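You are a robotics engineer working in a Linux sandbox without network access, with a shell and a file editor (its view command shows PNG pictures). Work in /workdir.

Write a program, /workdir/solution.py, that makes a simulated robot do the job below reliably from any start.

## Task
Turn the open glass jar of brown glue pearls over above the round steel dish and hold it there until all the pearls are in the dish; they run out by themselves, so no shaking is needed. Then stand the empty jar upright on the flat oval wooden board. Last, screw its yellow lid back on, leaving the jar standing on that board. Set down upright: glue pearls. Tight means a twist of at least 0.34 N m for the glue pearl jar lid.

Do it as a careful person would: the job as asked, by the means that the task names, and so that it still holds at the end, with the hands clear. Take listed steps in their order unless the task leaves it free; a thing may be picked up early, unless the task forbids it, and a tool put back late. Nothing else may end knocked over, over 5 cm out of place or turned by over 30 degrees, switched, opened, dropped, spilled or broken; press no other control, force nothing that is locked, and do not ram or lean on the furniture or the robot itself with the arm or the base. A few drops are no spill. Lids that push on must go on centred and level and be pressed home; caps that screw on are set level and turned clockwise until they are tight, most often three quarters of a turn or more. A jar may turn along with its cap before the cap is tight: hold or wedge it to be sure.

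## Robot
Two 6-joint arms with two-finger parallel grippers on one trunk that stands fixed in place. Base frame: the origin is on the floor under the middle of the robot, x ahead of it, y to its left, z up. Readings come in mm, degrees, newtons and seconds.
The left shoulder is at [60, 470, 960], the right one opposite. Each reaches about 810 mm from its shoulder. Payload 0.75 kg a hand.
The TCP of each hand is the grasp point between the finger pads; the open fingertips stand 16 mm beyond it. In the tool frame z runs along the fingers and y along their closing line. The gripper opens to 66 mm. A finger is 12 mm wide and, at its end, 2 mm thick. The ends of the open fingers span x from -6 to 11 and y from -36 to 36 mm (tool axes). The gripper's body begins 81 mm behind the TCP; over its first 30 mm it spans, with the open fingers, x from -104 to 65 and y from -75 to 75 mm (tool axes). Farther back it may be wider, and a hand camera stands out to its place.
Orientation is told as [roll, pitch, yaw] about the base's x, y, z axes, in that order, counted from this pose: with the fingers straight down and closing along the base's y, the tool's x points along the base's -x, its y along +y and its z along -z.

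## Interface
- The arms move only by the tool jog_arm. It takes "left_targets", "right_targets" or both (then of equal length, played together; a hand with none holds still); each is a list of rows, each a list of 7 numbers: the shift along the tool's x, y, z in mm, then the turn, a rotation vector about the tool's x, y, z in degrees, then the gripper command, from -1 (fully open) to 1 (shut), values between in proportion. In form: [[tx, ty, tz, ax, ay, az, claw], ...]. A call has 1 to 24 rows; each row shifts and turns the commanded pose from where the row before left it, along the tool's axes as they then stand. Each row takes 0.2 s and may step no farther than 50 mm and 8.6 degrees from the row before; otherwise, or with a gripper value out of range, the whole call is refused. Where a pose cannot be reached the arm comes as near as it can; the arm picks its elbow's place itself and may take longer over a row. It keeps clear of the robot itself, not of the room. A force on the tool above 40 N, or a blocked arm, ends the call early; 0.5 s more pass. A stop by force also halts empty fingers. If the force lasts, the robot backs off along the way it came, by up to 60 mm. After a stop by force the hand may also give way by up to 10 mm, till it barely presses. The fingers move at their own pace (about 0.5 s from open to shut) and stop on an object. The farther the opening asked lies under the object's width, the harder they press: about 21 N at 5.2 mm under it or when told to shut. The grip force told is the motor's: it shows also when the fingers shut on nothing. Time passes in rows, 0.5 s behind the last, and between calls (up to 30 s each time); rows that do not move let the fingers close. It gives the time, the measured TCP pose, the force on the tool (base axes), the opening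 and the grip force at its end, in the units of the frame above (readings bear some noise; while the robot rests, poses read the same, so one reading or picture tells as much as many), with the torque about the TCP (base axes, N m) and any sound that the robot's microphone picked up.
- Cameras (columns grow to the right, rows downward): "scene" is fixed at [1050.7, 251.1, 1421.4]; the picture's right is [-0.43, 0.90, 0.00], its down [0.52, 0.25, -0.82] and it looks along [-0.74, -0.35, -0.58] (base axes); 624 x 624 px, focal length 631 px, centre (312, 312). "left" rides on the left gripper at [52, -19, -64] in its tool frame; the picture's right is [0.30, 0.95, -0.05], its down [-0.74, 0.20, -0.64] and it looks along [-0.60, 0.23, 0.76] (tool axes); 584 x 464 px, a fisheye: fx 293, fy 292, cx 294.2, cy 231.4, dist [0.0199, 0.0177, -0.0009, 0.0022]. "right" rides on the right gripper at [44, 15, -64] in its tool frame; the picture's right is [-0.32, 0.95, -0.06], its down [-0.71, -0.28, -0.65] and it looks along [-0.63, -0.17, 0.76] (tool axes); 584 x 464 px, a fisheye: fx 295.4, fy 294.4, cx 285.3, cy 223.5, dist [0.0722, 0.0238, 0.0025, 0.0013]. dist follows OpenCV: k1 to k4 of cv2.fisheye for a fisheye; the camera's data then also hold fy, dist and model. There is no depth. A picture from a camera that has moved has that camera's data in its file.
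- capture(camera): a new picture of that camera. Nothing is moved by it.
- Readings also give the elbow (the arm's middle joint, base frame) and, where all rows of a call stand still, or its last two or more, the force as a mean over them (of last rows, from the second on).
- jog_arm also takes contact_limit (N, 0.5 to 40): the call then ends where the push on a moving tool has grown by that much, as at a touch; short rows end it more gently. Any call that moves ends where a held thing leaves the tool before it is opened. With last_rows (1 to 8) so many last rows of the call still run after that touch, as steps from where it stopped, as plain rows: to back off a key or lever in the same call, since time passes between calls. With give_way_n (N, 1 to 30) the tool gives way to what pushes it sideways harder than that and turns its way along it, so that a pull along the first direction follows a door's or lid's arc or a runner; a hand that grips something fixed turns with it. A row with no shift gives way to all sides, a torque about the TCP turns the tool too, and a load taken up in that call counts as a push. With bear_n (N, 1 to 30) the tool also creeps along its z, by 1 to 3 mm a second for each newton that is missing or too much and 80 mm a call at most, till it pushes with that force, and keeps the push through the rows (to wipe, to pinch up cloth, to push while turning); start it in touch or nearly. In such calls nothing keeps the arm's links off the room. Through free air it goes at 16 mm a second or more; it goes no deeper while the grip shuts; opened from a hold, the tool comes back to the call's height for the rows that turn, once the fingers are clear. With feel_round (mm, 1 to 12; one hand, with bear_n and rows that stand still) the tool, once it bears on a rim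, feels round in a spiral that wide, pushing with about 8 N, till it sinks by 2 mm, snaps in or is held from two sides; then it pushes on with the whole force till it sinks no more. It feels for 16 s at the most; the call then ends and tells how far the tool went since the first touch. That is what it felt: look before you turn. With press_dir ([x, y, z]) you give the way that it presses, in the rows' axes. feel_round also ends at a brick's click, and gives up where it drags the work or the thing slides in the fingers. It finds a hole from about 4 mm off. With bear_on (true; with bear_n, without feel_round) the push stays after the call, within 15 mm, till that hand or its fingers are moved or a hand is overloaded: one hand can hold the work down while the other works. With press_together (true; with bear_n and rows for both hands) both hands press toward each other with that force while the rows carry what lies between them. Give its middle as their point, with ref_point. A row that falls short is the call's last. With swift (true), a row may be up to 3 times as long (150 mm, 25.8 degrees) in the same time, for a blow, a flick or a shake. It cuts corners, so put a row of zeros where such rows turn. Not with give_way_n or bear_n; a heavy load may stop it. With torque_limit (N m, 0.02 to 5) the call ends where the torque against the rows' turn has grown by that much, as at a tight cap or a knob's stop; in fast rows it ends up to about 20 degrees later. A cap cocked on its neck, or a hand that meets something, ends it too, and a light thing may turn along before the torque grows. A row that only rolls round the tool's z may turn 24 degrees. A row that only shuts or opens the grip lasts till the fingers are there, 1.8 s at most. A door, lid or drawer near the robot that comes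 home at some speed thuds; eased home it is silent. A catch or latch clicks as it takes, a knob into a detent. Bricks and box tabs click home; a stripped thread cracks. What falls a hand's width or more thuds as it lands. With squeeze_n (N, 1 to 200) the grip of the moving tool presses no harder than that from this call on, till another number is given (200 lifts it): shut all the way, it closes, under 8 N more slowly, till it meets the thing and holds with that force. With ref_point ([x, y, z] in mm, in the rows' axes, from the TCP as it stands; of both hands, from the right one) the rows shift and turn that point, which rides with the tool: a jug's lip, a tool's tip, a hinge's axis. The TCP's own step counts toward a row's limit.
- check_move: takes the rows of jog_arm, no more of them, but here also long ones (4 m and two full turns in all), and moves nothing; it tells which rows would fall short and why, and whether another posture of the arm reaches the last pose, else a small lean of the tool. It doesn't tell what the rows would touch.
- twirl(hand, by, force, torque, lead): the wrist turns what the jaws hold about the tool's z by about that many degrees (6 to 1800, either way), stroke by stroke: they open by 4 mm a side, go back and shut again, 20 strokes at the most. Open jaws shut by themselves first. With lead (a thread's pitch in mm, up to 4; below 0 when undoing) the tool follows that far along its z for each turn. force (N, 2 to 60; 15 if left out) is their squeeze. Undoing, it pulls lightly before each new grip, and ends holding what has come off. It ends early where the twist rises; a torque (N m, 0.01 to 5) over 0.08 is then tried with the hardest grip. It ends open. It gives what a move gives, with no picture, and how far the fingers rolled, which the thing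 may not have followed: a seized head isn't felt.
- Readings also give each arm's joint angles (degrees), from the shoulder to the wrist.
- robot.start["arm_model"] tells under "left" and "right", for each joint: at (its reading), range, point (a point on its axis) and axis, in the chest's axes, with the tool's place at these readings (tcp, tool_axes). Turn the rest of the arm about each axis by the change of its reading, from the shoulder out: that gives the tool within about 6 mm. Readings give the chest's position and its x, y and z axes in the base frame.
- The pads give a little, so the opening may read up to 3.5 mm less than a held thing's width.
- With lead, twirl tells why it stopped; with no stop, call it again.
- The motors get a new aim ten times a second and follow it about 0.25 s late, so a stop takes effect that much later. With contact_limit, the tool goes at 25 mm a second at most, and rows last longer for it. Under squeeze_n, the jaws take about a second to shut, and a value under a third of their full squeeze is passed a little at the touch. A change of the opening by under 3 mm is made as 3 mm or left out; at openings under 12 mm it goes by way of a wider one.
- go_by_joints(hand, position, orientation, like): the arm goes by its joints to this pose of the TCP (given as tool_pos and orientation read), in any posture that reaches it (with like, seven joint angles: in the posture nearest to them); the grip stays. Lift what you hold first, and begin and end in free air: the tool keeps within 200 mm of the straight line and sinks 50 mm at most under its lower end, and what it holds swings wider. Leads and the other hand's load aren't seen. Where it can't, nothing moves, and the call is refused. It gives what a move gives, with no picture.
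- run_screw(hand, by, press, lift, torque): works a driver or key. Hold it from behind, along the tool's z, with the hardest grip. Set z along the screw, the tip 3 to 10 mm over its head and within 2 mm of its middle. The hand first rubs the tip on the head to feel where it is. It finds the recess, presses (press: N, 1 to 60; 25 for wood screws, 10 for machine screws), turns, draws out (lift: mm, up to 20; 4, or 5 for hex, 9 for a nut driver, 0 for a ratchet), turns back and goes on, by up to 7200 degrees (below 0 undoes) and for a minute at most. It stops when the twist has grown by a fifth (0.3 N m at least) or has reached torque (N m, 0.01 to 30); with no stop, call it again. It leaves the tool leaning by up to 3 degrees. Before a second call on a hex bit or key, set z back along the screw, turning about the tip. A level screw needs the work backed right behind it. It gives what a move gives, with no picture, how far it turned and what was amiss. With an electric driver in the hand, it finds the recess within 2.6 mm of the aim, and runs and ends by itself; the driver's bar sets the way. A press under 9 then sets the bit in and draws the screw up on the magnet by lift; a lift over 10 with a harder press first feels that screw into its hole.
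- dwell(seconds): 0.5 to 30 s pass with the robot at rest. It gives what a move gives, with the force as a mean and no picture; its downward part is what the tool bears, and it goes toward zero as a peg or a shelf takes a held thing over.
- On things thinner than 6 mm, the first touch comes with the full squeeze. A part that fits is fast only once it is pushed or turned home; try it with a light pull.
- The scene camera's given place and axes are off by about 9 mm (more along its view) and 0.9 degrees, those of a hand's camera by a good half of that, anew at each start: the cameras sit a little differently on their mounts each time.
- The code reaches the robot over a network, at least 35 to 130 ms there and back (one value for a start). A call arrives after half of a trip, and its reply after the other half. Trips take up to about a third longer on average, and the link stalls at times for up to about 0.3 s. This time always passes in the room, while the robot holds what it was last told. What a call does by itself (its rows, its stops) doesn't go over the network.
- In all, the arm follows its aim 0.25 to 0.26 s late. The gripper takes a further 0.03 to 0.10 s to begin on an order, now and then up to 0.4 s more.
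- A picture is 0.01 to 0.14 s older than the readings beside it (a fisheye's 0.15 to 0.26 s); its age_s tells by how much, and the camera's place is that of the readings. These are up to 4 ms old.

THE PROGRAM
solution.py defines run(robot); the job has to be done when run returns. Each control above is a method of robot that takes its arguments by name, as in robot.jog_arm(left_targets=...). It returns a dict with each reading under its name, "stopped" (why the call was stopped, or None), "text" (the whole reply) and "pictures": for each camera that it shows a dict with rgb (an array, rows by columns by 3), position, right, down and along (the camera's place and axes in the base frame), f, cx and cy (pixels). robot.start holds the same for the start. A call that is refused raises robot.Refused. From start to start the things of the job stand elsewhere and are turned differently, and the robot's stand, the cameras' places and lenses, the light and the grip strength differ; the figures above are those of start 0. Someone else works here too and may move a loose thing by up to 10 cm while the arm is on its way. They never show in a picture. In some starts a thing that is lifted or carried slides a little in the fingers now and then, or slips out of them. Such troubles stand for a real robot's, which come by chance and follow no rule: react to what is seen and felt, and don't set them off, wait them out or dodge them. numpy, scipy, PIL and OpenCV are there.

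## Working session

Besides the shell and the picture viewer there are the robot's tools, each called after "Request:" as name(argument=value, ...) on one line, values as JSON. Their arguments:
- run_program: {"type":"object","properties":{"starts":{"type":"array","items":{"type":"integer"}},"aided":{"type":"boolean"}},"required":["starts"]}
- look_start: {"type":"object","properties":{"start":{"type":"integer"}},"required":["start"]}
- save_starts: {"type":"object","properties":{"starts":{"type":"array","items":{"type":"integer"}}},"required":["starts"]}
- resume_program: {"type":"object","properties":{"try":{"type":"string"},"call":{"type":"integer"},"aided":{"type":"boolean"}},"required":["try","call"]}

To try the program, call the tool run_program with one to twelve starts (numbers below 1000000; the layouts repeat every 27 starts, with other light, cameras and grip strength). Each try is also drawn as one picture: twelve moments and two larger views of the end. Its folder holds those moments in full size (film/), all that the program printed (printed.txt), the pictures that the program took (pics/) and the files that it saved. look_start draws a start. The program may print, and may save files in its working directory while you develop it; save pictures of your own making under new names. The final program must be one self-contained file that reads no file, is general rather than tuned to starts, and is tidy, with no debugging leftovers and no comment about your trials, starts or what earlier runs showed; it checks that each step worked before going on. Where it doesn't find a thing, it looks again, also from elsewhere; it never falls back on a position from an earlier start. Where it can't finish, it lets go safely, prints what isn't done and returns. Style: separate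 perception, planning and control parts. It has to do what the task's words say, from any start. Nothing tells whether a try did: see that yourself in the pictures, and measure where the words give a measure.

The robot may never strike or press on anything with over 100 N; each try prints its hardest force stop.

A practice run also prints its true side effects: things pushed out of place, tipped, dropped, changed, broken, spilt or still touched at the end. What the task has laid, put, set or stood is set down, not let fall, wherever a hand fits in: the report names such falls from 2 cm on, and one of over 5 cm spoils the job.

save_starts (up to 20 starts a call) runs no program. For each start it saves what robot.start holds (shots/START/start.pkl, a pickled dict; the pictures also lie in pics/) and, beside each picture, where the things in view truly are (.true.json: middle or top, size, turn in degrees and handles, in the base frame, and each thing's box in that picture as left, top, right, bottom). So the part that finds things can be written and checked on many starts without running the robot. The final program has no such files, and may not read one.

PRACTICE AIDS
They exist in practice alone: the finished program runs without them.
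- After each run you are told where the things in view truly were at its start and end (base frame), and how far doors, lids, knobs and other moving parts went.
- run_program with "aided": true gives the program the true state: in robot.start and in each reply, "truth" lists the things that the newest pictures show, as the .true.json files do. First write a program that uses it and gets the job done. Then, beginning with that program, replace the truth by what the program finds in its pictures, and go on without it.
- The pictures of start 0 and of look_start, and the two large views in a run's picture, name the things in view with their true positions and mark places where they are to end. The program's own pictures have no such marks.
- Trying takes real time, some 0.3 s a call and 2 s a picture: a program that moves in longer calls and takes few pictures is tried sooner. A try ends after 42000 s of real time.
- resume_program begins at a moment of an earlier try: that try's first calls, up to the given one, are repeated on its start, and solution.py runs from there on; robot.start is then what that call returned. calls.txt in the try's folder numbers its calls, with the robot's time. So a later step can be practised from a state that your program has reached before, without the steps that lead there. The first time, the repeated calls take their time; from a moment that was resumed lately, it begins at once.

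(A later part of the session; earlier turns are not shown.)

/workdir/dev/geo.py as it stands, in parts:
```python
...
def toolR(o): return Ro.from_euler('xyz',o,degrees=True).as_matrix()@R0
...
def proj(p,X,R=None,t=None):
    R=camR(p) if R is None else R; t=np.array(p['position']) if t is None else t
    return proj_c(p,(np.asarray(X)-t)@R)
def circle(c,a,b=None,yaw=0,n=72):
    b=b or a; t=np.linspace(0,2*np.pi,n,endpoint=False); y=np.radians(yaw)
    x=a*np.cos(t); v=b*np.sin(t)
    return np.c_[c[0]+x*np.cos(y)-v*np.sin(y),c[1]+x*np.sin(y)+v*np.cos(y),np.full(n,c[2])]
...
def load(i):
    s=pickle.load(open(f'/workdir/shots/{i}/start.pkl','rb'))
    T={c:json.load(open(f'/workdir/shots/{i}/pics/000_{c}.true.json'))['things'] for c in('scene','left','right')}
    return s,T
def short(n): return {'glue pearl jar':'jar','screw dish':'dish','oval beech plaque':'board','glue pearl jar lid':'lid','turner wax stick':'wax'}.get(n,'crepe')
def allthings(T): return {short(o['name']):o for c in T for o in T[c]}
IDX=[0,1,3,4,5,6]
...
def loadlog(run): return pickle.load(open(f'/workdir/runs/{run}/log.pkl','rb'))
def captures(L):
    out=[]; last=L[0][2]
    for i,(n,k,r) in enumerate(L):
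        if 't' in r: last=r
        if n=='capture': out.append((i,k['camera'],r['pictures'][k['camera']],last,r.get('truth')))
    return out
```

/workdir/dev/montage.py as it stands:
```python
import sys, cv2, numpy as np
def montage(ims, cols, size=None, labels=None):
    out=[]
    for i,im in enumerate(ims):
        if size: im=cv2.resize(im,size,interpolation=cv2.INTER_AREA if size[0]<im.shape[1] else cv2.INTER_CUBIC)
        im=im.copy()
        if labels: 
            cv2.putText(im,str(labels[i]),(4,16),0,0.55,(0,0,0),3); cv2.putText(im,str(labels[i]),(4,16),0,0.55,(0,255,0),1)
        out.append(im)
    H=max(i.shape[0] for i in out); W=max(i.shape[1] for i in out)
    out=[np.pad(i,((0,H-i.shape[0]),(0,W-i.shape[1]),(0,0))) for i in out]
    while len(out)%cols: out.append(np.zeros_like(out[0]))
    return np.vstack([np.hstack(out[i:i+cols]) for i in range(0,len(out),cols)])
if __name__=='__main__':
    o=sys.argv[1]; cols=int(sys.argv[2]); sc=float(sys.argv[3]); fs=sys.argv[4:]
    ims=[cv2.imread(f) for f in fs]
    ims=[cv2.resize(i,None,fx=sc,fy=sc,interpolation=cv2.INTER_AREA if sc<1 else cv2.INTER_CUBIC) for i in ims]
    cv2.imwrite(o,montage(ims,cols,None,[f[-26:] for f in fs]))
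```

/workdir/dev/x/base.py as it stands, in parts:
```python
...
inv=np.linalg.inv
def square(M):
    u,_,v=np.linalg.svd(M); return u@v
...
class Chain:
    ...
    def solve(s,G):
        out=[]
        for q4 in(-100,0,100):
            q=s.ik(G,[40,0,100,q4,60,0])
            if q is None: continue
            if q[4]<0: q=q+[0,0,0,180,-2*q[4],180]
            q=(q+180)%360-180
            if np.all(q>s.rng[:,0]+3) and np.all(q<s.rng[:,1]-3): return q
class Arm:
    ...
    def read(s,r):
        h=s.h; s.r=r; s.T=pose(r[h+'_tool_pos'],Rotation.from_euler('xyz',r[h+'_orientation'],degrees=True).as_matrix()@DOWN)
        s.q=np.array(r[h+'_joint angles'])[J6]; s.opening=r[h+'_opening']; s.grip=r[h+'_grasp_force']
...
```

View /workdir/tmp/m.jpg

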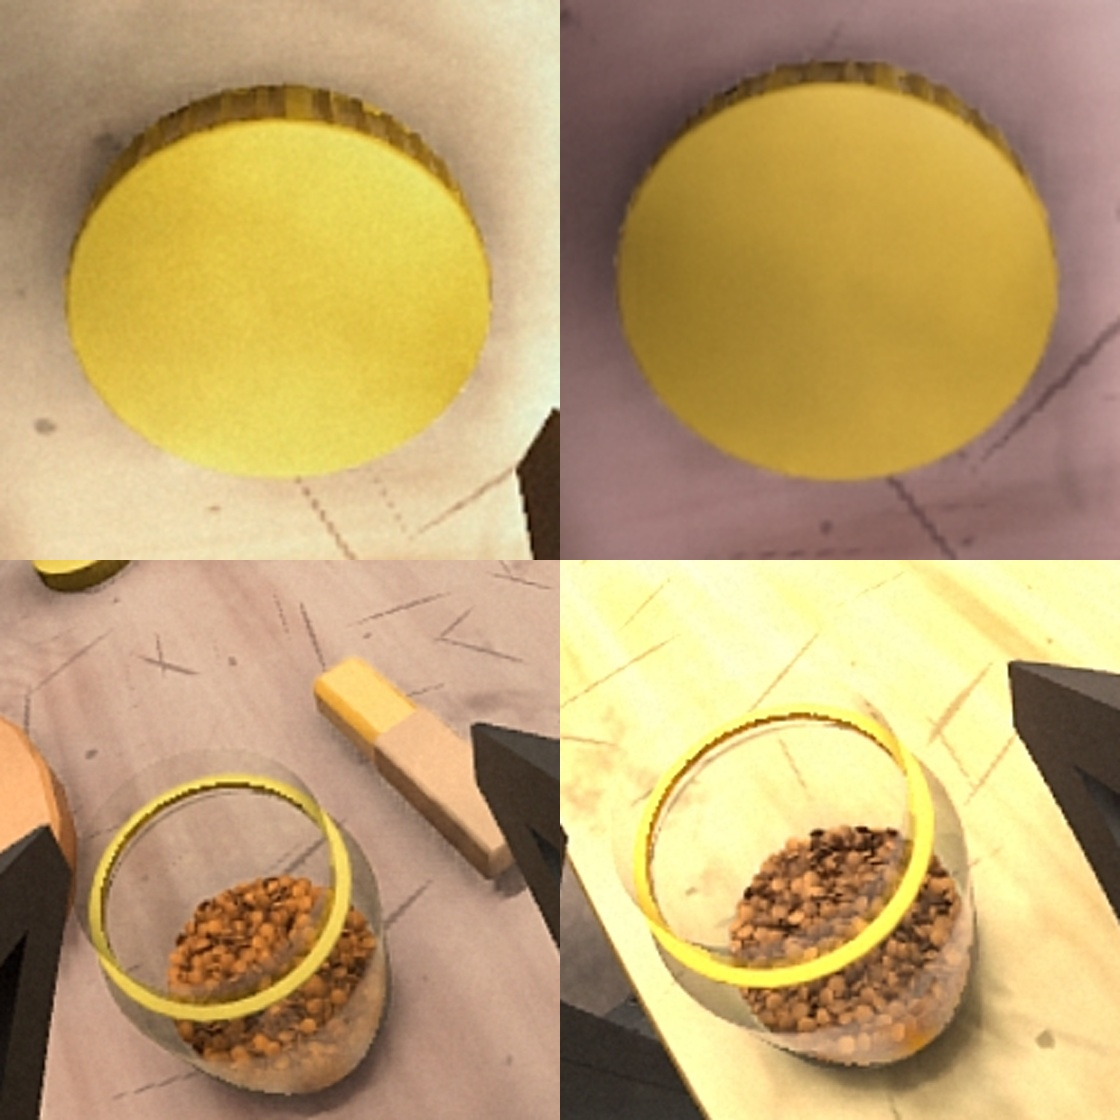

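```bash
mkdir -p /workdir/dev/src; cd /workdir/dev; cat > src/a_geometry.py <<'E'
"""Empty a jar of glue pearls into a dish, stand it on a board and screw its lid on.

Lengths are in mm and angles in degrees. A pose is a 4 x 4 matrix. A thing's frame has its
origin in the middle of its foot, with z up.
"""
import itertools
from dataclasses import dataclass

import cv2
import numpy as np
from numpy.linalg import inv, norm
from scipy.ndimage import map_coordinates, maximum_filter
from scipy.spatial.transform import Rotation

# ======================================================================================
# Geometry
# ======================================================================================

UP = np.array([0.0, 0.0, 1.0])
FINGERS_DOWN = np.diag([-1.0, 1.0, -1.0])


def turn(vector):
    """The rotation matrix of a rotation vector."""
    return cv2.Rodrigues(np.radians(np.asarray(vector, float)))[0]


def turn_vector(matrix):
    return Rotation.from_matrix(matrix[:3, :3]).as_rotvec(degrees=True)


def turn_onto(a, b):
    """The smallest rotation that takes direction a to direction b."""
    axis = np.cross(a, b)
    return turn(axis / max(norm(axis), 1e-12) * angle(a, b))


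def angle(a, b):
    return np.degrees(np.arctan2(norm(np.cross(a, b)), np.dot(a, b)))


def bearing(vector):
    return np.degrees(np.arctan2(vector[1], vector[0]))


def unit(vectors):
    return vectors / np.maximum(norm(vectors, axis=-1, keepdims=True), 1e-12)


def pose(position=(0, 0, 0), rotation=np.eye(3)):
    result = np.eye(4)
    result[:3, :3], result[:3, 3] = rotation, position
    return result


def pose_from_axes(position, axes):
    u, _, v = np.linalg.svd(np.array(axes, float).T)
    return pose(position, u @ v)


def nudge(step):
    """The pose of a shift and a rotation vector."""
    return pose(step[:3], turn(step[3:]))


def step_between(a, b):
    """The shift and rotation vector, in the axes of a, that lead from pose a to pose b."""
    change = inv(a) @ b
    return np.r_[change[:3, 3], turn_vector(change)]


def raised(place, height):
    return pose(UP * height) @ place


def apply(place, points):
    return np.asarray(points, float) @ place[:3, :3].T + place[:3, 3]


def compass(count):
    """So many level unit vectors, evenly spread."""
    angles = np.arange(count) * 2 * np.pi / count
    return np.c_[np.cos(angles), np.sin(angles), np.zeros(count)]


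E
cat > src/b_perception.py <<'E'
# ======================================================================================
# Perception
# ======================================================================================

# Colour channels, as weights on the logarithms of red, green and blue. A colour cast or a
# shadow hardly changes their steps.
YELLOW = (-0.6, 1.6, -1.0)
ORANGE = (1.4, -0.8, -0.6)
STEEL = (-1.0, 0.0, 1.0)
DARK = (-0.3, -0.4, -0.3)


@dataclass(frozen=True)
class Round:
    """A round or oval shape between two level ellipses: (half length, half width, height)."""
    name: str
    colour: tuple
    contrast: float
    low: tuple
    high: tuple
    bore: float = 0.0

    @property
    def oval(self):
        return self.high[0] != self.high[1]

    def walls(self, outward):
        """For each wall: its lower and upper edge points with these normals, and its sense."""
        def edge(a, b, height):
            stretched = outward * [a, b, 0]
            return unit(stretched) * [a, b, 0] + UP * height

        yield edge(*self.low), edge(*self.high), 1
        if self.bore:
            yield (edge(self.bore, self.bore, self.low[2]),
                   edge(self.bore, self.bore, self.high[2]), -1)

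    def outline(self, eye):
        """Silhouette points as seen from the eye, and the silhouette's direction at them."""
        outward = compass(72)
        along = np.cross(UP, outward)
        points, directions = [], []
        for low, high, sense in self.walls(outward):
            facing = sense * np.sum(np.cross(along, high - low) * (eye - high), axis=1) > 0
            points.append(np.where(facing[:, None], low, high))
            directions.append(sense * along)
        return np.vstack(points), np.vstack(directions)


JAR = Round("jar", YELLOW, 0.15, (30.3, 30.3, 80.6), (30.3, 30.3, 84.0), bore=27.6)
LID = Round("lid", YELLOW, 0.15, (30.3, 30.3, 0.5), (30.2, 30.2, 14.5))
DISH = Round("dish", STEEL, 0.08, (37.0, 37.0, 0.0), (54.5, 54.5, 36.0))
BOARD = Round("board", ORANGE, 0.15, (74.5, 49.7, 0.0), (74.5, 49.7, 20.0))


@dataclass(frozen=True)
class Fingers:
    """The edges of the two fingers that a hand's camera sees, in the tool's frame."""
    opening: float
    colour = DARK
    contrast = 0.3
    EDGES = (((-17.4, 4.25, -30.0), (-1.0, -0.24, 15.5), 14),
             ((-1.0, -0.24, 15.5), (8.7, -0.24, 15.5), 6),
             ((8.7, 1.8, 15.5), (15.9, 17.0, -20.0), 12))

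    def outline(self, eye):
        points, directions = [], []
        for side, (first, last, count) in itertools.product((-1, 1), self.EDGES):
            ends = (np.array([first, last]) + [0, self.opening / 2, 0]) * [1, side, 1]
            way = unit(ends[1] - ends[0])
            points.append(np.linspace(ends[0] + 2 * way, ends[1] - 2 * way, count))
            directions.append(np.tile(-side * way, (count, 1)))
        return np.vstack(points), np.vstack(directions)


class View:
    """A picture with its lens and the place where its camera is believed to be."""

    def __init__(self, picture, place=None):
        self.picture = picture
        self.place = self.stated_place(picture) if place is None else place
        smooth = cv2.GaussianBlur(np.asarray(picture["rgb"], np.float32), (0, 0), 0.7)
        self.rgb = smooth
        self.log_rgb = np.log(smooth + 30)

    @staticmethod
    def stated_place(picture):
        return pose_from_axes(picture["position"], [picture[k] for k in ("right", "down", "along")])

    def channel(self, colour):
        return self.log_rgb @ np.float32(colour)

    def pixels(self, points):
        """Where points, given in the camera's frame, appear."""
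        lens = self.picture
        x, y, z = np.moveaxis(points, -1, 0)
        if lens.get("model") == "fisheye":
            radius = np.hypot(x, y) + 1e-9
            theta = np.arctan2(radius, z)
            scale = theta * np.polyval([*lens["dist"][::-1], 1], theta ** 2) / radius
        else:
            scale = 1 / np.maximum(z, 1e-3)
        return np.stack([lens["f"] * x * scale + lens["cx"],
                         lens.get("fy", lens["f"]) * y * scale + lens["cy"]], axis=-1)

    def project(self, points):
        """Where points, given in the base frame, appear."""
        return self.pixels(apply(inv(self.place), points))

    def shows(self, pixels):
        rows, columns = self.rgb.shape[:2]
        return np.all((pixels > 3) & (pixels < [columns - 4, rows - 4]), axis=-1)

    def trace(self, shape, seen):
        """Outline points, their pixels and outward normals, for a pose in the camera's frame."""
        points, directions = shape.outline(inv(seen)[:3, 3])
        pixels = self.pixels(apply(seen, points))
        along = unit(self.pixels(apply(seen, points + 0.1 * directions)) - pixels)
        return points, pixels, np.c_[-along[:, 1], along[:, 0]]


def sample(image, pixels):
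    return map_coordinates(image, [pixels[..., 1], pixels[..., 0]], order=1, mode="nearest")


def find_edges(view, shape, pixels, normals, reach):
    """Along each normal, where the shape's colour ends, and whether it does so clearly."""
    offsets = np.arange(-reach - 2, reach + 2.01, 0.25)
    probes = pixels[:, None] + normals[:, None] * offsets[:, None]
    rgb = np.stack([sample(view.rgb[..., k], probes) for k in range(3)], axis=-1)
    profile = np.log(rgb + 30) @ shape.colour
    fall, offsets = profile[:, :-8] - profile[:, 8:], offsets[4:-4]
    best = np.argmax(fall * np.exp(-0.5 * (offsets / reach) ** 2), axis=1)
    each = np.arange(len(best))
    # The logarithm shifts a blurred edge towards its dark side; the plain colours don't.
    change = rgb[:, :-8] - rgb[:, 8:]
    slope = np.einsum("nkc,nc->nk", change, change[each, best])
    slope *= np.abs(offsets - offsets[best][:, None]) <= 1.5
    weights = np.maximum(slope - 0.7 * slope.max(axis=1, keepdims=True), 0) + 1e-9
    offset = weights @ offsets / weights.sum(axis=1)
    clear = (fall[each, best] > 0.4 * shape.contrast) & view.shows(pixels)
    return pixels + normals * offset[:, None], clear


@dataclass
class Fit:
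    seen: np.ndarray         # the shape's pose in the camera's frame
    support: float           # the share of its outline that the picture bears out
    information: np.ndarray  # the inverse covariance of the fit's six parameters


def fit_outline(view, shape, seen_at, spread, reaches=(5, 3, 2, 1.5), step=np.zeros(6)):
    """Lay a shape's outline on the picture's edges.

    seen_at turns six parameters into a pose in the camera's frame; spread tells how far from
    zero they are expected to lie.
    """
    prior = np.diag(1 / np.square(spread))
    for reach in reaches:
        points, pixels, normals = view.trace(shape, seen_at(step))
        edges, clear = find_edges(view, shape, pixels, normals, reach)

        def misses(at):
            return np.sum((view.pixels(apply(seen_at(at), points)) - edges) * normals, axis=1)

        for _ in range(4):
            miss = misses(step)
            slopes = np.array([(misses(step + 1e-3 * e) - miss) / 1e-3 for e in np.eye(6)])
            weighted = slopes * clear / (1 + (miss / (0.4 * reach)) ** 2) / 0.5 ** 2
            information = weighted @ slopes.T
            step = step - np.linalg.solve(information + prior, weighted @ miss + prior @ step)
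    return Fit(seen_at(step), np.mean(clear & (np.abs(misses(step)) < 1.2)), information)


def find_mount(view, stated, opening):
    """The place of a hand's camera in the tool's frame, from the outline of the fingers."""
    fingers = Fingers(opening)
    points, _, normals = view.trace(fingers, inv(stated))
    across, along = np.arange(-12, 12.1, 1.5), np.arange(-21, 21.1, 3)
    shifts = np.array(list(itertools.product(across, across, along)))
    pixels = view.pixels(apply(inv(stated), points) - shifts[:, None])
    dark = view.channel(DARK)
    score = sum(np.tanh(sample(dark, pixels - normals * k) - sample(dark, pixels + normals * k))
                for k in (3, 7)).mean(axis=1)
    fit = fit_outline(view, fingers, lambda step: inv(stated @ nudge(step)),
                      (3.2, 3.2, 6.3, 0.3, 0.3, 0.3), (8, 4, 2, 1.5),
                      np.r_[shifts[score.argmax()], 0, 0, 0])
    return inv(fit.seen), fit.support


def candidates(view, shape, centre, extent, count=3):
    """The likeliest poses of an upright shape whose foot is at the centre's height."""
    cell, border = 2.0, 40
    xs, ys = (c + cell * np.arange(-(e // cell) - border, e // cell + border + 1)
              for c, e in zip(centre, extent))
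    ground = np.stack([*np.meshgrid(xs, ys, indexing="ij"),
                       np.full((len(xs), len(ys)), centre[2])], axis=-1)
    image = view.channel(shape.colour)

    def slopes(height):
        pixels = view.project(ground + UP * height)
        flat = cv2.GaussianBlur(sample(image, pixels), (0, 0), 0.6 if shape.bore else 1.0)
        slope = np.stack(np.gradient(flat), axis=-1) * view.shows(pixels)[..., None]
        return slope / (norm(slope, axis=-1, keepdims=True) + 0.2 * shape.contrast)

    def window(array, point):
        i, j = np.round(point[:2] / cell).astype(int) + border
        return array[i:i + len(xs) - 2 * border, j:j + len(ys) - 2 * border]

    low_slopes, high_slopes = slopes(shape.low[2]), slopes(shape.high[2])
    to_eye = np.float32(view.place[:3, 3] - window(ground, np.zeros(3)))
    yaws = range(0, 180, 10) if shape.oval else [0]
    scores = np.zeros((len(yaws), *to_eye.shape[:2]), np.float32)
    for outward in compass(32):
        on_low, on_high = ((s @ np.float32(-outward[:2])) for s in (low_slopes, high_slopes))
        on_low, on_high = on_low * np.abs(on_low), on_high * np.abs(on_high)
        for score, yaw in zip(scores, yaws):
            spin = turn(UP * yaw)
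            for low, high, sense in shape.walls(outward @ spin):
                low, high = spin @ low, spin @ high
                wall = sense * np.cross(np.cross(UP, outward), high - low)
                facing = to_eye @ np.float32(wall) > high @ wall
                score += sense * np.where(facing, window(on_low, low), window(on_high, high))
    best = scores.max(axis=0) / (64 if shape.bore else 32)
    peaks = np.argwhere((best == maximum_filter(best, 11)) & (best > 0.05))
    peaks = sorted(map(tuple, peaks), key=lambda peak: -best[peak])[:count]
    return [(best[i, j], pose(ground[i + border, j + border], turn(UP * yaws[scores[:, i, j].argmax()])))
            for i, j in peaks]


def refine(view, shape, place, shift=10.0, lean=4.0, reaches=(5, 3, 2, 1.5)):
    """Fit a shape that is within a few pixels of this place."""
    middle = pose(UP * shape.high[2])
    before, after = inv(view.place) @ place @ middle, inv(middle)
    return fit_outline(view, shape, lambda step: before @ nudge(step) @ after,
                       (shift, shift, shift, lean, lean, 10 if shape.oval else 1e-3), reaches)


E
cat > lib.py <<'E'
import glob
from geo import json,pickle,sys,load,loadlog,captures,allthings,short,draw,toolR,IDX
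from montage import montage
for f in sorted(glob.glob('/workdir/dev/src/*.py')): exec(compile(open(f).read(),f,'exec'))
SH={'jar':JAR,'lid':LID,'dish':DISH,'board':BOARD}
def tpose(o): return pose([*o['centre'][:2],o['foot_top_z'][0]],turn(UP*o['yaw']))
def toolT(r,h): return pose(r[h+'_tool_pos'],toolR(r[h+'_orientation']))
def overlay(view,items,sc=1,crop=None):
    im=cv2.resize(view.picture['rgb'][...,::-1],None,fx=sc,fy=sc,interpolation=cv2.INTER_CUBIC)
    for shape,seen in items:
        _,px,n=view.trace(shape,seen)
        for u in px:
            if np.abs(u).max()<5000: cv2.circle(im,tuple(np.round(((u+.5)*sc-.5)*16).astype(int).tolist()),14,(255,0,0),-1,cv2.LINE_AA,4)
    if crop:
        c=np.clip((px.mean(0)*sc).astype(int),0,im.shape[1::-1]); im=np.pad(im,((crop,crop),(crop,crop),(0,0)))[c[1]:c[1]+2*crop,c[0]:c[0]+2*crop]
    return im
E
cat > t7.py <<'E'
from lib import *
import time
res={k:[] for k in SH}; t0=time.time()
for i in range(40):
    s,T=load(i); A=allthings(T); v=View(s['pictures']['scene'])
    for n,sh in SH.items():
        if n not in A: continue
        C=candidates(v,sh,(480,0,800),(330,520),4); tp=tpose(A[n])
        F=[refine(v,sh,c[1],lean=1,reaches=(3,2,1.5)) for c in C]
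        ok=[norm((c[1]-tp)[:2,3])<45 for c in C]
        good=[(c[0],f.support) for c,f,o in zip(C,F,ok) if o][:1] or [(0,0)]; bad=[(c[0],f.support) for c,f,o in zip(C,F,ok) if not o] or [(0,0)]
        res[n].append((i,*good[0],*np.max(bad,0)))
for n in SH:
    r=np.array(res[n]); print(n,'true score',np.sort(r[:,1])[[0,1,2,3,20]],r[np.argsort(r[:,1])[:4],0],'support',np.sort(r[:,2])[[0,1,2,3,20]],'false',np.sort(r[:,3])[-3:],np.sort(r[:,4])[-3:])
print(time.time()-t0)
E
python3 t7.py
```

```text
jar true score [0.21 0.23 0.24 0.34 0.44] [36. 10. 14.  9.] support [0.6  0.72 0.85 0.89 0.99] false [0.25 0.26 0.3 ] [0.65 0.66 0.67]
lid true score [0.26 0.35 0.39 0.4  0.59] [14. 32. 10.  3.] support [0.78 0.81 0.88 0.94 1.  ] false [0.49 0.51 0.53] [0.93 0.94 0.96]
dish true score [0.26 0.28 0.28 0.31 0.59] [25. 16. 21.  5.] support [0.31 0.49 0.5  0.58 0.97] false [0.3  0.32 0.34] [0.71 0.78 0.78]
board true score [0.31 0.35 0.36 0.36 0.46] [26. 28. 33. 11.] support [0.67 0.68 0.71 0.72 0.99] false [0.29 0.29 0.31] [0.51 0.58 0.62]
24.087881803512573
```

```bash
cd /workdir/dev; cat > x/per.py <<'E'
def locate(view,shape,place,extent=50,dzs=(-24,-16,-8,0,8,16,24),lean=4):
    C=[c for dz in dzs for c in candidates(view,shape,place[:3,3]+UP*dz,(extent,extent),1)]
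    if not C: return None
    C.sort(key=lambda c:-c[0])
    return max((refine(view,shape,c[1],lean=lean) for c in C[:3]),key=lambda f:f.support)
E
cat > t8.py <<'E'
from lib import *
exec(open('x/per.py').read())
ims=[]
for run in sys.argv[1:]:
    L=loadlog(run); s=L[0][2]; A={short(o['name']):o for o in s['truth']}; M={}
    print(run)
    for j,(i,h,p,r,_) in enumerate(captures(L)):
        if h=='scene': continue
        T=toolT(r,h); v=View(p); st=inv(T)@v.place
        m,sup=find_mount(v,st,r[h+'_opening']); M.setdefault(h,m); v.place=T@M[h]
        n='lid' if j<6 else 'jar'
        f=locate(v,SH[n],tpose(A[n]))
        if f is None: continue
        W=v.place@f.seen; top=apply(W,UP*SH[n].high[2])-apply(tpose(A[n]),UP*SH[n].high[2])
        print(j,h,'mount',round(sup,2),step_between(inv(M[h]),inv(m))[:3],n,round(f.support,2),'err',top.round(1),'normal',np.degrees(W[:2,2]).round(1),'sd',np.sqrt(np.diag(inv(f.information[:5,:5]))).round(1))
        if j in(2,10): ims.append(overlay(v,[(SH[n],f.seen)],2.4,210))
cv2.imwrite('../tmp/m.jpg',montage(ims,4))
E
python3 t8.py 005_start0 005_start1 005_start2 005_start7
```

```text
005_start0
0 left mount 1.0 [-0.  0.  0.] lid 1.0 err [-5.1 12.2 -2.7] normal [ 3.3 -2.1] sd [0.3 0.2 0.7 0.9 0.8]
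1 left mount 0.94 [-0.   -0.02  0.01] lid 1.0 err [-2.3  7.9 -1.6] normal [ 2.3 -2. ] sd [0.1 0.1 0.3 0.6 0.6]
2 left mount 1.0 [ 0.01 -0.   -0.01] lid 1.0 err [-0.4  6.  -0.5] normal [ 2.  -2.5] sd [0.1 0.1 0.2 0.4 0.4]
3 left mount 0.98 [ 0.02 -0.02 -0.01] lid 1.0 err [-4.9 13.5 -3.1] normal [ 3.1 -2.6] sd [0.2 0.2 0.6 1.3 1.2]
4 left mount 0.98 [ 0.02 -0.   -0.03] lid 1.0 err [-1.2 10.5  6.1] normal [ 6.2 -4.3] sd [0.2 0.2 0.7 1.1 1.2]
5 left mount 0.95 [ 0.19 -0.12 -0.45] lid 0.97 err [-1.4 11.2  4.6] normal [ 4.  -3.7] sd [0.2 0.3 0.7 1.3 1.3]
6 right mount 0.97 [0. 0. 0.] jar 0.91 err [-8.4  0.2 -0.5] normal [2.9 0.2] sd [0.1 0.3 0.5 0.3 0.3]
7 right mount 0.91 [ 0.16  0.11 -0.44] jar 0.89 err [-8.6  0.9 -0.5] normal [ 3.  -0.2] sd [0.1 0.3 0.5 0.4 0.3]
8 right mount 0.64 [-0.34 -0.1  -0.13] jar 0.94 err [3.9 1.5 8. ] normal [-0.1  3.5] sd [0.1 0.1 0.5 0.5 0.6]
9 right mount 0.77 [ 0.02 -0.01 -0.05] jar 0.97 err [4.9 0.9 6.7] normal [-1.   1.6] sd [0.1 0.1 0.2 0.3 0.4]
10 right mount 0.78 [ 0.01  0.01 -0.02] jar 0.83 err [5.7 0.1 6.1] normal [-1.5 -0.3] sd [0.  0.1 0.1 0.2 0.2]
12 right mount 0.78 [ 0.01 -0.01 -0.03] jar 0.96 err [4.7 0.3 6.3] normal [-1.5  1.4] sd [0.1 0.1 0.2 0.4 0.4]
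13 right mount 0.66 [-0.31 -0.07 -0.14] jar 0.96 err [3.5 0.8 6.6] normal [-1.6  3.4] sd [0.1 0.1 0.3 0.6 0.6]
14 right mount 0.5 [-3.21  1.08  7.74] jar 0.77 err [3.  1.3 6.4] normal [-0.   1.3] sd [0.1 0.2 0.5 0.4 0.4]
15 right mount 0.69 [-0.   -0.03 -0.13] jar 0.97 err [4.1 1.5 8.4] normal [-3.6  3.3] sd [0.1 0.1 0.4 0.6 0.6]
16 right mount 0.58 [-1.35  0.27  2.37] jar 0.89 err [5.3 1.4 9.5] normal [-6.1  4.7] sd [0.1 0.1 0.4 0.4 0.4]
005_start1
0 left mount 1.0 [0. 0. 0.] lid 1.0 err [-0.6  2.7 -3.1] normal [-0.  -0.7] sd [0.3 0.2 0.8 1.  1. ]
1 left mount 1.0 [ 0.02  0.02 -0.01] lid 0.99 err [-1.2  1.6 -1.9] normal [-0.4 -1.1] sd [0.1 0.1 0.3 0.7 0.7]
2 left mount 1.0 [0.   0.05 0.07] lid 0.99 err [-0.6  2.5 -0.9] normal [-0.2 -0.7] sd [0.1 0.1 0.2 0.5 0.6]
3 left mount 0.94 [ 0.06  0.03 -0.03] lid 1.0 err [-1.6  4.7 -1.2] normal [-0.3 -1.2] sd [0.2 0.2 0.6 1.6 1.2]
4 left mount 0.98 [ 0.02  0.03 -0.08] lid 0.97 err [ 0.1  2.4 -0.4] normal [-0.  -3.4] sd [0.3 0.2 0.7 1.5 1.9]
5 left mount 0.98 [ 0.25 -0.05 -0.6 ] lid 0.97 err [ 0.8  2.5 -0.7] normal [-0.3 -3.5] sd [0.3 0.2 0.7 1.5 2. ]
6 right mount 0.92 [ 0.  0. -0.] jar 0.74 err [  4.1 -12.4   4.5] normal [9.  6.1] sd [0.1 0.1 0.6 1.1 0.9]
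7 right mount 0.98 [ 0.16  0.04 -0.34] jar 0.78 err [  3.  -13.6  -1.5] normal [-0.4 -6.6] sd [0.2 0.2 0.5 1.7 2. ]
8 right mount 0.73 [-0.06 -0.09 -0.19] jar 0.92 err [-0.4 -4.1 -4. ] normal [-2.7  7.1] sd [0.1 0.2 0.6 0.5 0.5]
9 right mount 0.77 [-0.01 -0.06 -0.01] jar 0.97 err [-4.5  2.5 -4. ] normal [-3.3  4.1] sd [0.1 0.1 0.3 0.3 0.3]
10 right mount 0.8 [ 0.01 -0.05  0.  ] jar 0.92 err [-7.8  5.5 -3.4] normal [-3.3  1.1] sd [0.  0.1 0.2 0.3 0.2]
12 right mount 0.81 [-0.   -0.04 -0.07] jar 0.98 err [1.5 1.7 2.1] normal [-1.5  8.1] sd [0.1 0.1 0.4 0.5 0.6]
13 right mount 0.77 [-0.01 -0.07 -0.1 ] jar 0.91 err [-0.4 -1.9 -1.2] normal [-2.2  7.7] sd [0.1 0.1 0.5 0.5 0.5]
14 right mount 0.72 [-0.02 -0.08 -0.1 ] jar 0.96 err [ 0.4 -0.9 -1.3] normal [-5.5  8.8] sd [0.1 0.1 0.4 0.5 0.5]
15 right mount 0.86 [ 0.01 -0.05 -0.06] jar 0.9 err [-3.6  0.8 -5.6] normal [-3.4  4.1] sd [0.1 0.1 0.3 0.3 0.3]
16 right mount 0.66 [-0.25  0.4   1.92] jar 0.88 err [-4.3  1.7 -3.9] normal [-2.9  4.7] sd [0.1 0.1 0.4 0.4 0.4]
005_start2
0 left mount 0.98 [0. 0. 0.] lid 1.0 err [ 3.7 -1.8  0.6] normal [-2.5  0. ] sd [0.3 0.2 0.6 1.  1. ]
1 left mount 1.0 [-0. -0. -0.] lid 1.0 err [ 1.4 -1.9 -1.2] normal [-1.8 -0.1] sd [0.1 0.1 0.3 0.6 0.7]
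2 left mount 1.0 [-0.01 -0.    0.03] lid 0.97 err [ 0.7 -1.2 -2.3] normal [-2.8  0.4] sd [0.1 0.1 0.2 0.5 0.6]
3 left mount 0.98 [ 0.   -0.01  0.02] lid 1.0 err [ 3.4  1.6 -0.5] normal [-1.3  2.3] sd [0.2 0.3 0.5 2.  1.1]
4 left mount 1.0 [-0.01  0.01 -0.02] lid 0.94 err [ 4.1 -1.7 -0.2] normal [-2.2 -2.4] sd [0.3 0.2 0.6 1.5 2.1]
5 left mount 0.98 [-0.07 -0.    0.05] lid 0.96 err [ 5.2 -1.8 -0.1] normal [-2.  -3.3] sd [0.3 0.2 0.6 1.5 2.1]
6 right mount 0.98 [ 0. -0.  0.] jar 0.84 err [ 14.2 -18.4 -11.6] normal [-0.9  5.9] sd [0.3 0.2 0.7 0.4 0.5]
7 right mount 0.98 [-0.06 -0.02  0.06] jar 0.8 err [ 13.  -20.  -11.5] normal [-1.8  5.2] sd [0.4 0.3 1.  0.6 0.5]
8 right mount 0.97 [ 0.04 -0.01 -0.15] jar 0.99 err [-16.2  -1.8 -14.3] normal [1.1 5.1] sd [0.1 0.2 0.6 0.6 0.6]
9 right mount 1.0 [ 0.04 -0.01 -0.15] jar 0.92 err [-17.2   6.4 -11.3] normal [0.4 5.7] sd [0.1 0.1 0.3 0.4 0.4]
10 right mount 1.0 [ 0.05 -0.03 -0.17] jar 0.88 err [-18.3   9.7 -11. ] normal [0.2 3.4] sd [0.  0.1 0.2 0.3 0.2]
12 right mount 0.92 [ 0.06 -0.02 -0.15] jar 0.98 err [-24.    5.3 -13. ] normal [1.4 3.4] sd [0.1 0.2 0.4 0.3 0.3]
13 right mount 0.91 [ 0.06 -0.   -0.14] jar 0.97 err [-21.5   3.1 -17. ] normal [1.8 4.4] sd [0.1 0.2 0.5 0.4 0.4]
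14 right mount 1.0 [ 0.05 -0.02 -0.17] jar 0.97 err [-13.8   7.2  -8.5] normal [0.7 6.3] sd [0.1 0.1 0.5 0.5 0.6]
15 right mount 1.0 [ 0.06 -0.03 -0.19] jar 0.92 err [-17.3   2.1 -13.6] normal [0.  6.1] sd [0.1 0.1 0.4 0.4 0.4]
16 right mount 1.0 [ 0.05 -0.01 -0.16] jar 0.95 err [-15.9  -0.7 -12. ] normal [0.2 6.4] sd [0.1 0.2 0.5 0.4 0.4]
005_start7
0 right mount 1.0 [-0. -0.  0.] lid 0.99 err [-8.2  1.4 -1.5] normal [ 1.8 -0.9] sd [0.2 0.2 0.6 0.9 0.9]
1 right mount 0.98 [ 0.   -0.01  0.  ] lid 1.0 err [-4.7 -1.4 -0.6] normal [ 2.  -1.5] sd [0.1 0.1 0.3 0.6 0.7]
2 right mount 1.0 [ 0.01 -0.02  0.01] lid 1.0 err [-2.3 -3.2  0.1] normal [ 1.6 -1.6] sd [0.1 0.1 0.1 0.4 0.6]
3 right mount 1.0 [ 0.01 -0.01 -0.07] lid 0.99 err [-8.   1.3  1.5] normal [ 2.2 -1.9] sd [0.2 0.2 0.6 1.3 1.2]
4 right mount 0.89 [-0.02  0.    0.07] lid 1.0 err [-8.2  1.2  1.7] normal [ 1.  -0.7] sd [0.2 0.2 0.5 1.7 1.1]
5 right mount 0.89 [ 0.23  0.09 -0.5 ] lid 1.0 err [-8.   1.8  1.4] normal [ 2.2 -1.4] sd [0.2 0.3 0.5 1.7 1.2]
6 left mount 0.89 [ 0.  0. -0.] jar 0.28 err [10.6  5.6 -5.8] normal [ 5.3 -0.2] sd [ 4.8  5.3 12.2  2.7  4. ]
7 left mount 0.88 [ 0.23 -0.14 -0.51] jar 0.51 err [7.9 4.4 0.6] normal [-0.9 -1.5] sd [1.6 1.8 3.9 1.4 0.9]
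8 left mount 0.81 [ 0.   -0.   -0.05] jar 0.95 err [-6.   0.3 -2.4] normal [ 0.1 -3.1] sd [0.1 0.1 0.5 0.6 0.6]
9 left mount 0.94 [ 0.02  0.01 -0.1 ] jar 0.96 err [-7.6 -1.8 -4.3] normal [ 0.3 -4.2] sd [0.1 0.1 0.3 0.3 0.4]
10 left mount 0.98 [ 0.02  0.02 -0.09] jar 0.88 err [-8.4 -3.4 -5.3] normal [ 0.4 -2.3] sd [0.  0.1 0.1 0.2 0.2]
12 left mount 0.81 [ 0.01 -0.01 -0.05] jar 0.95 err [-5.1  0.6 -0.3] normal [-1.8 -5.9] sd [0.1 0.1 0.4 0.5 0.5]
13 left mount 0.95 [ 0.03  0.02 -0.09] jar 1.0 err [-9.2 -1.7 -5.4] normal [ 0.8 -2.5] sd [0.1 0.1 0.3 0.3 0.3]
14 left mount 0.92 [ 0.03  0.   -0.09] jar 0.96 err [-3.  -1.2 -0.7] normal [-3.9 -4.6] sd [0.1 0.1 0.4 0.6 0.5]
15 left mount 0.84 [ 0.01 -0.   -0.04] jar 0.99 err [-9.2  0.  -3.6] normal [-0.2 -3.8] sd [0.1 0.1 0.4 0.4 0.4]
16 left mount 0.8 [-0.01  0.    0.03] jar 0.98 err [-9.6 -1.9 -4.9] normal [ 0.7 -3.8] sd [0.1 0.1 0.3 0.3 0.4]
```

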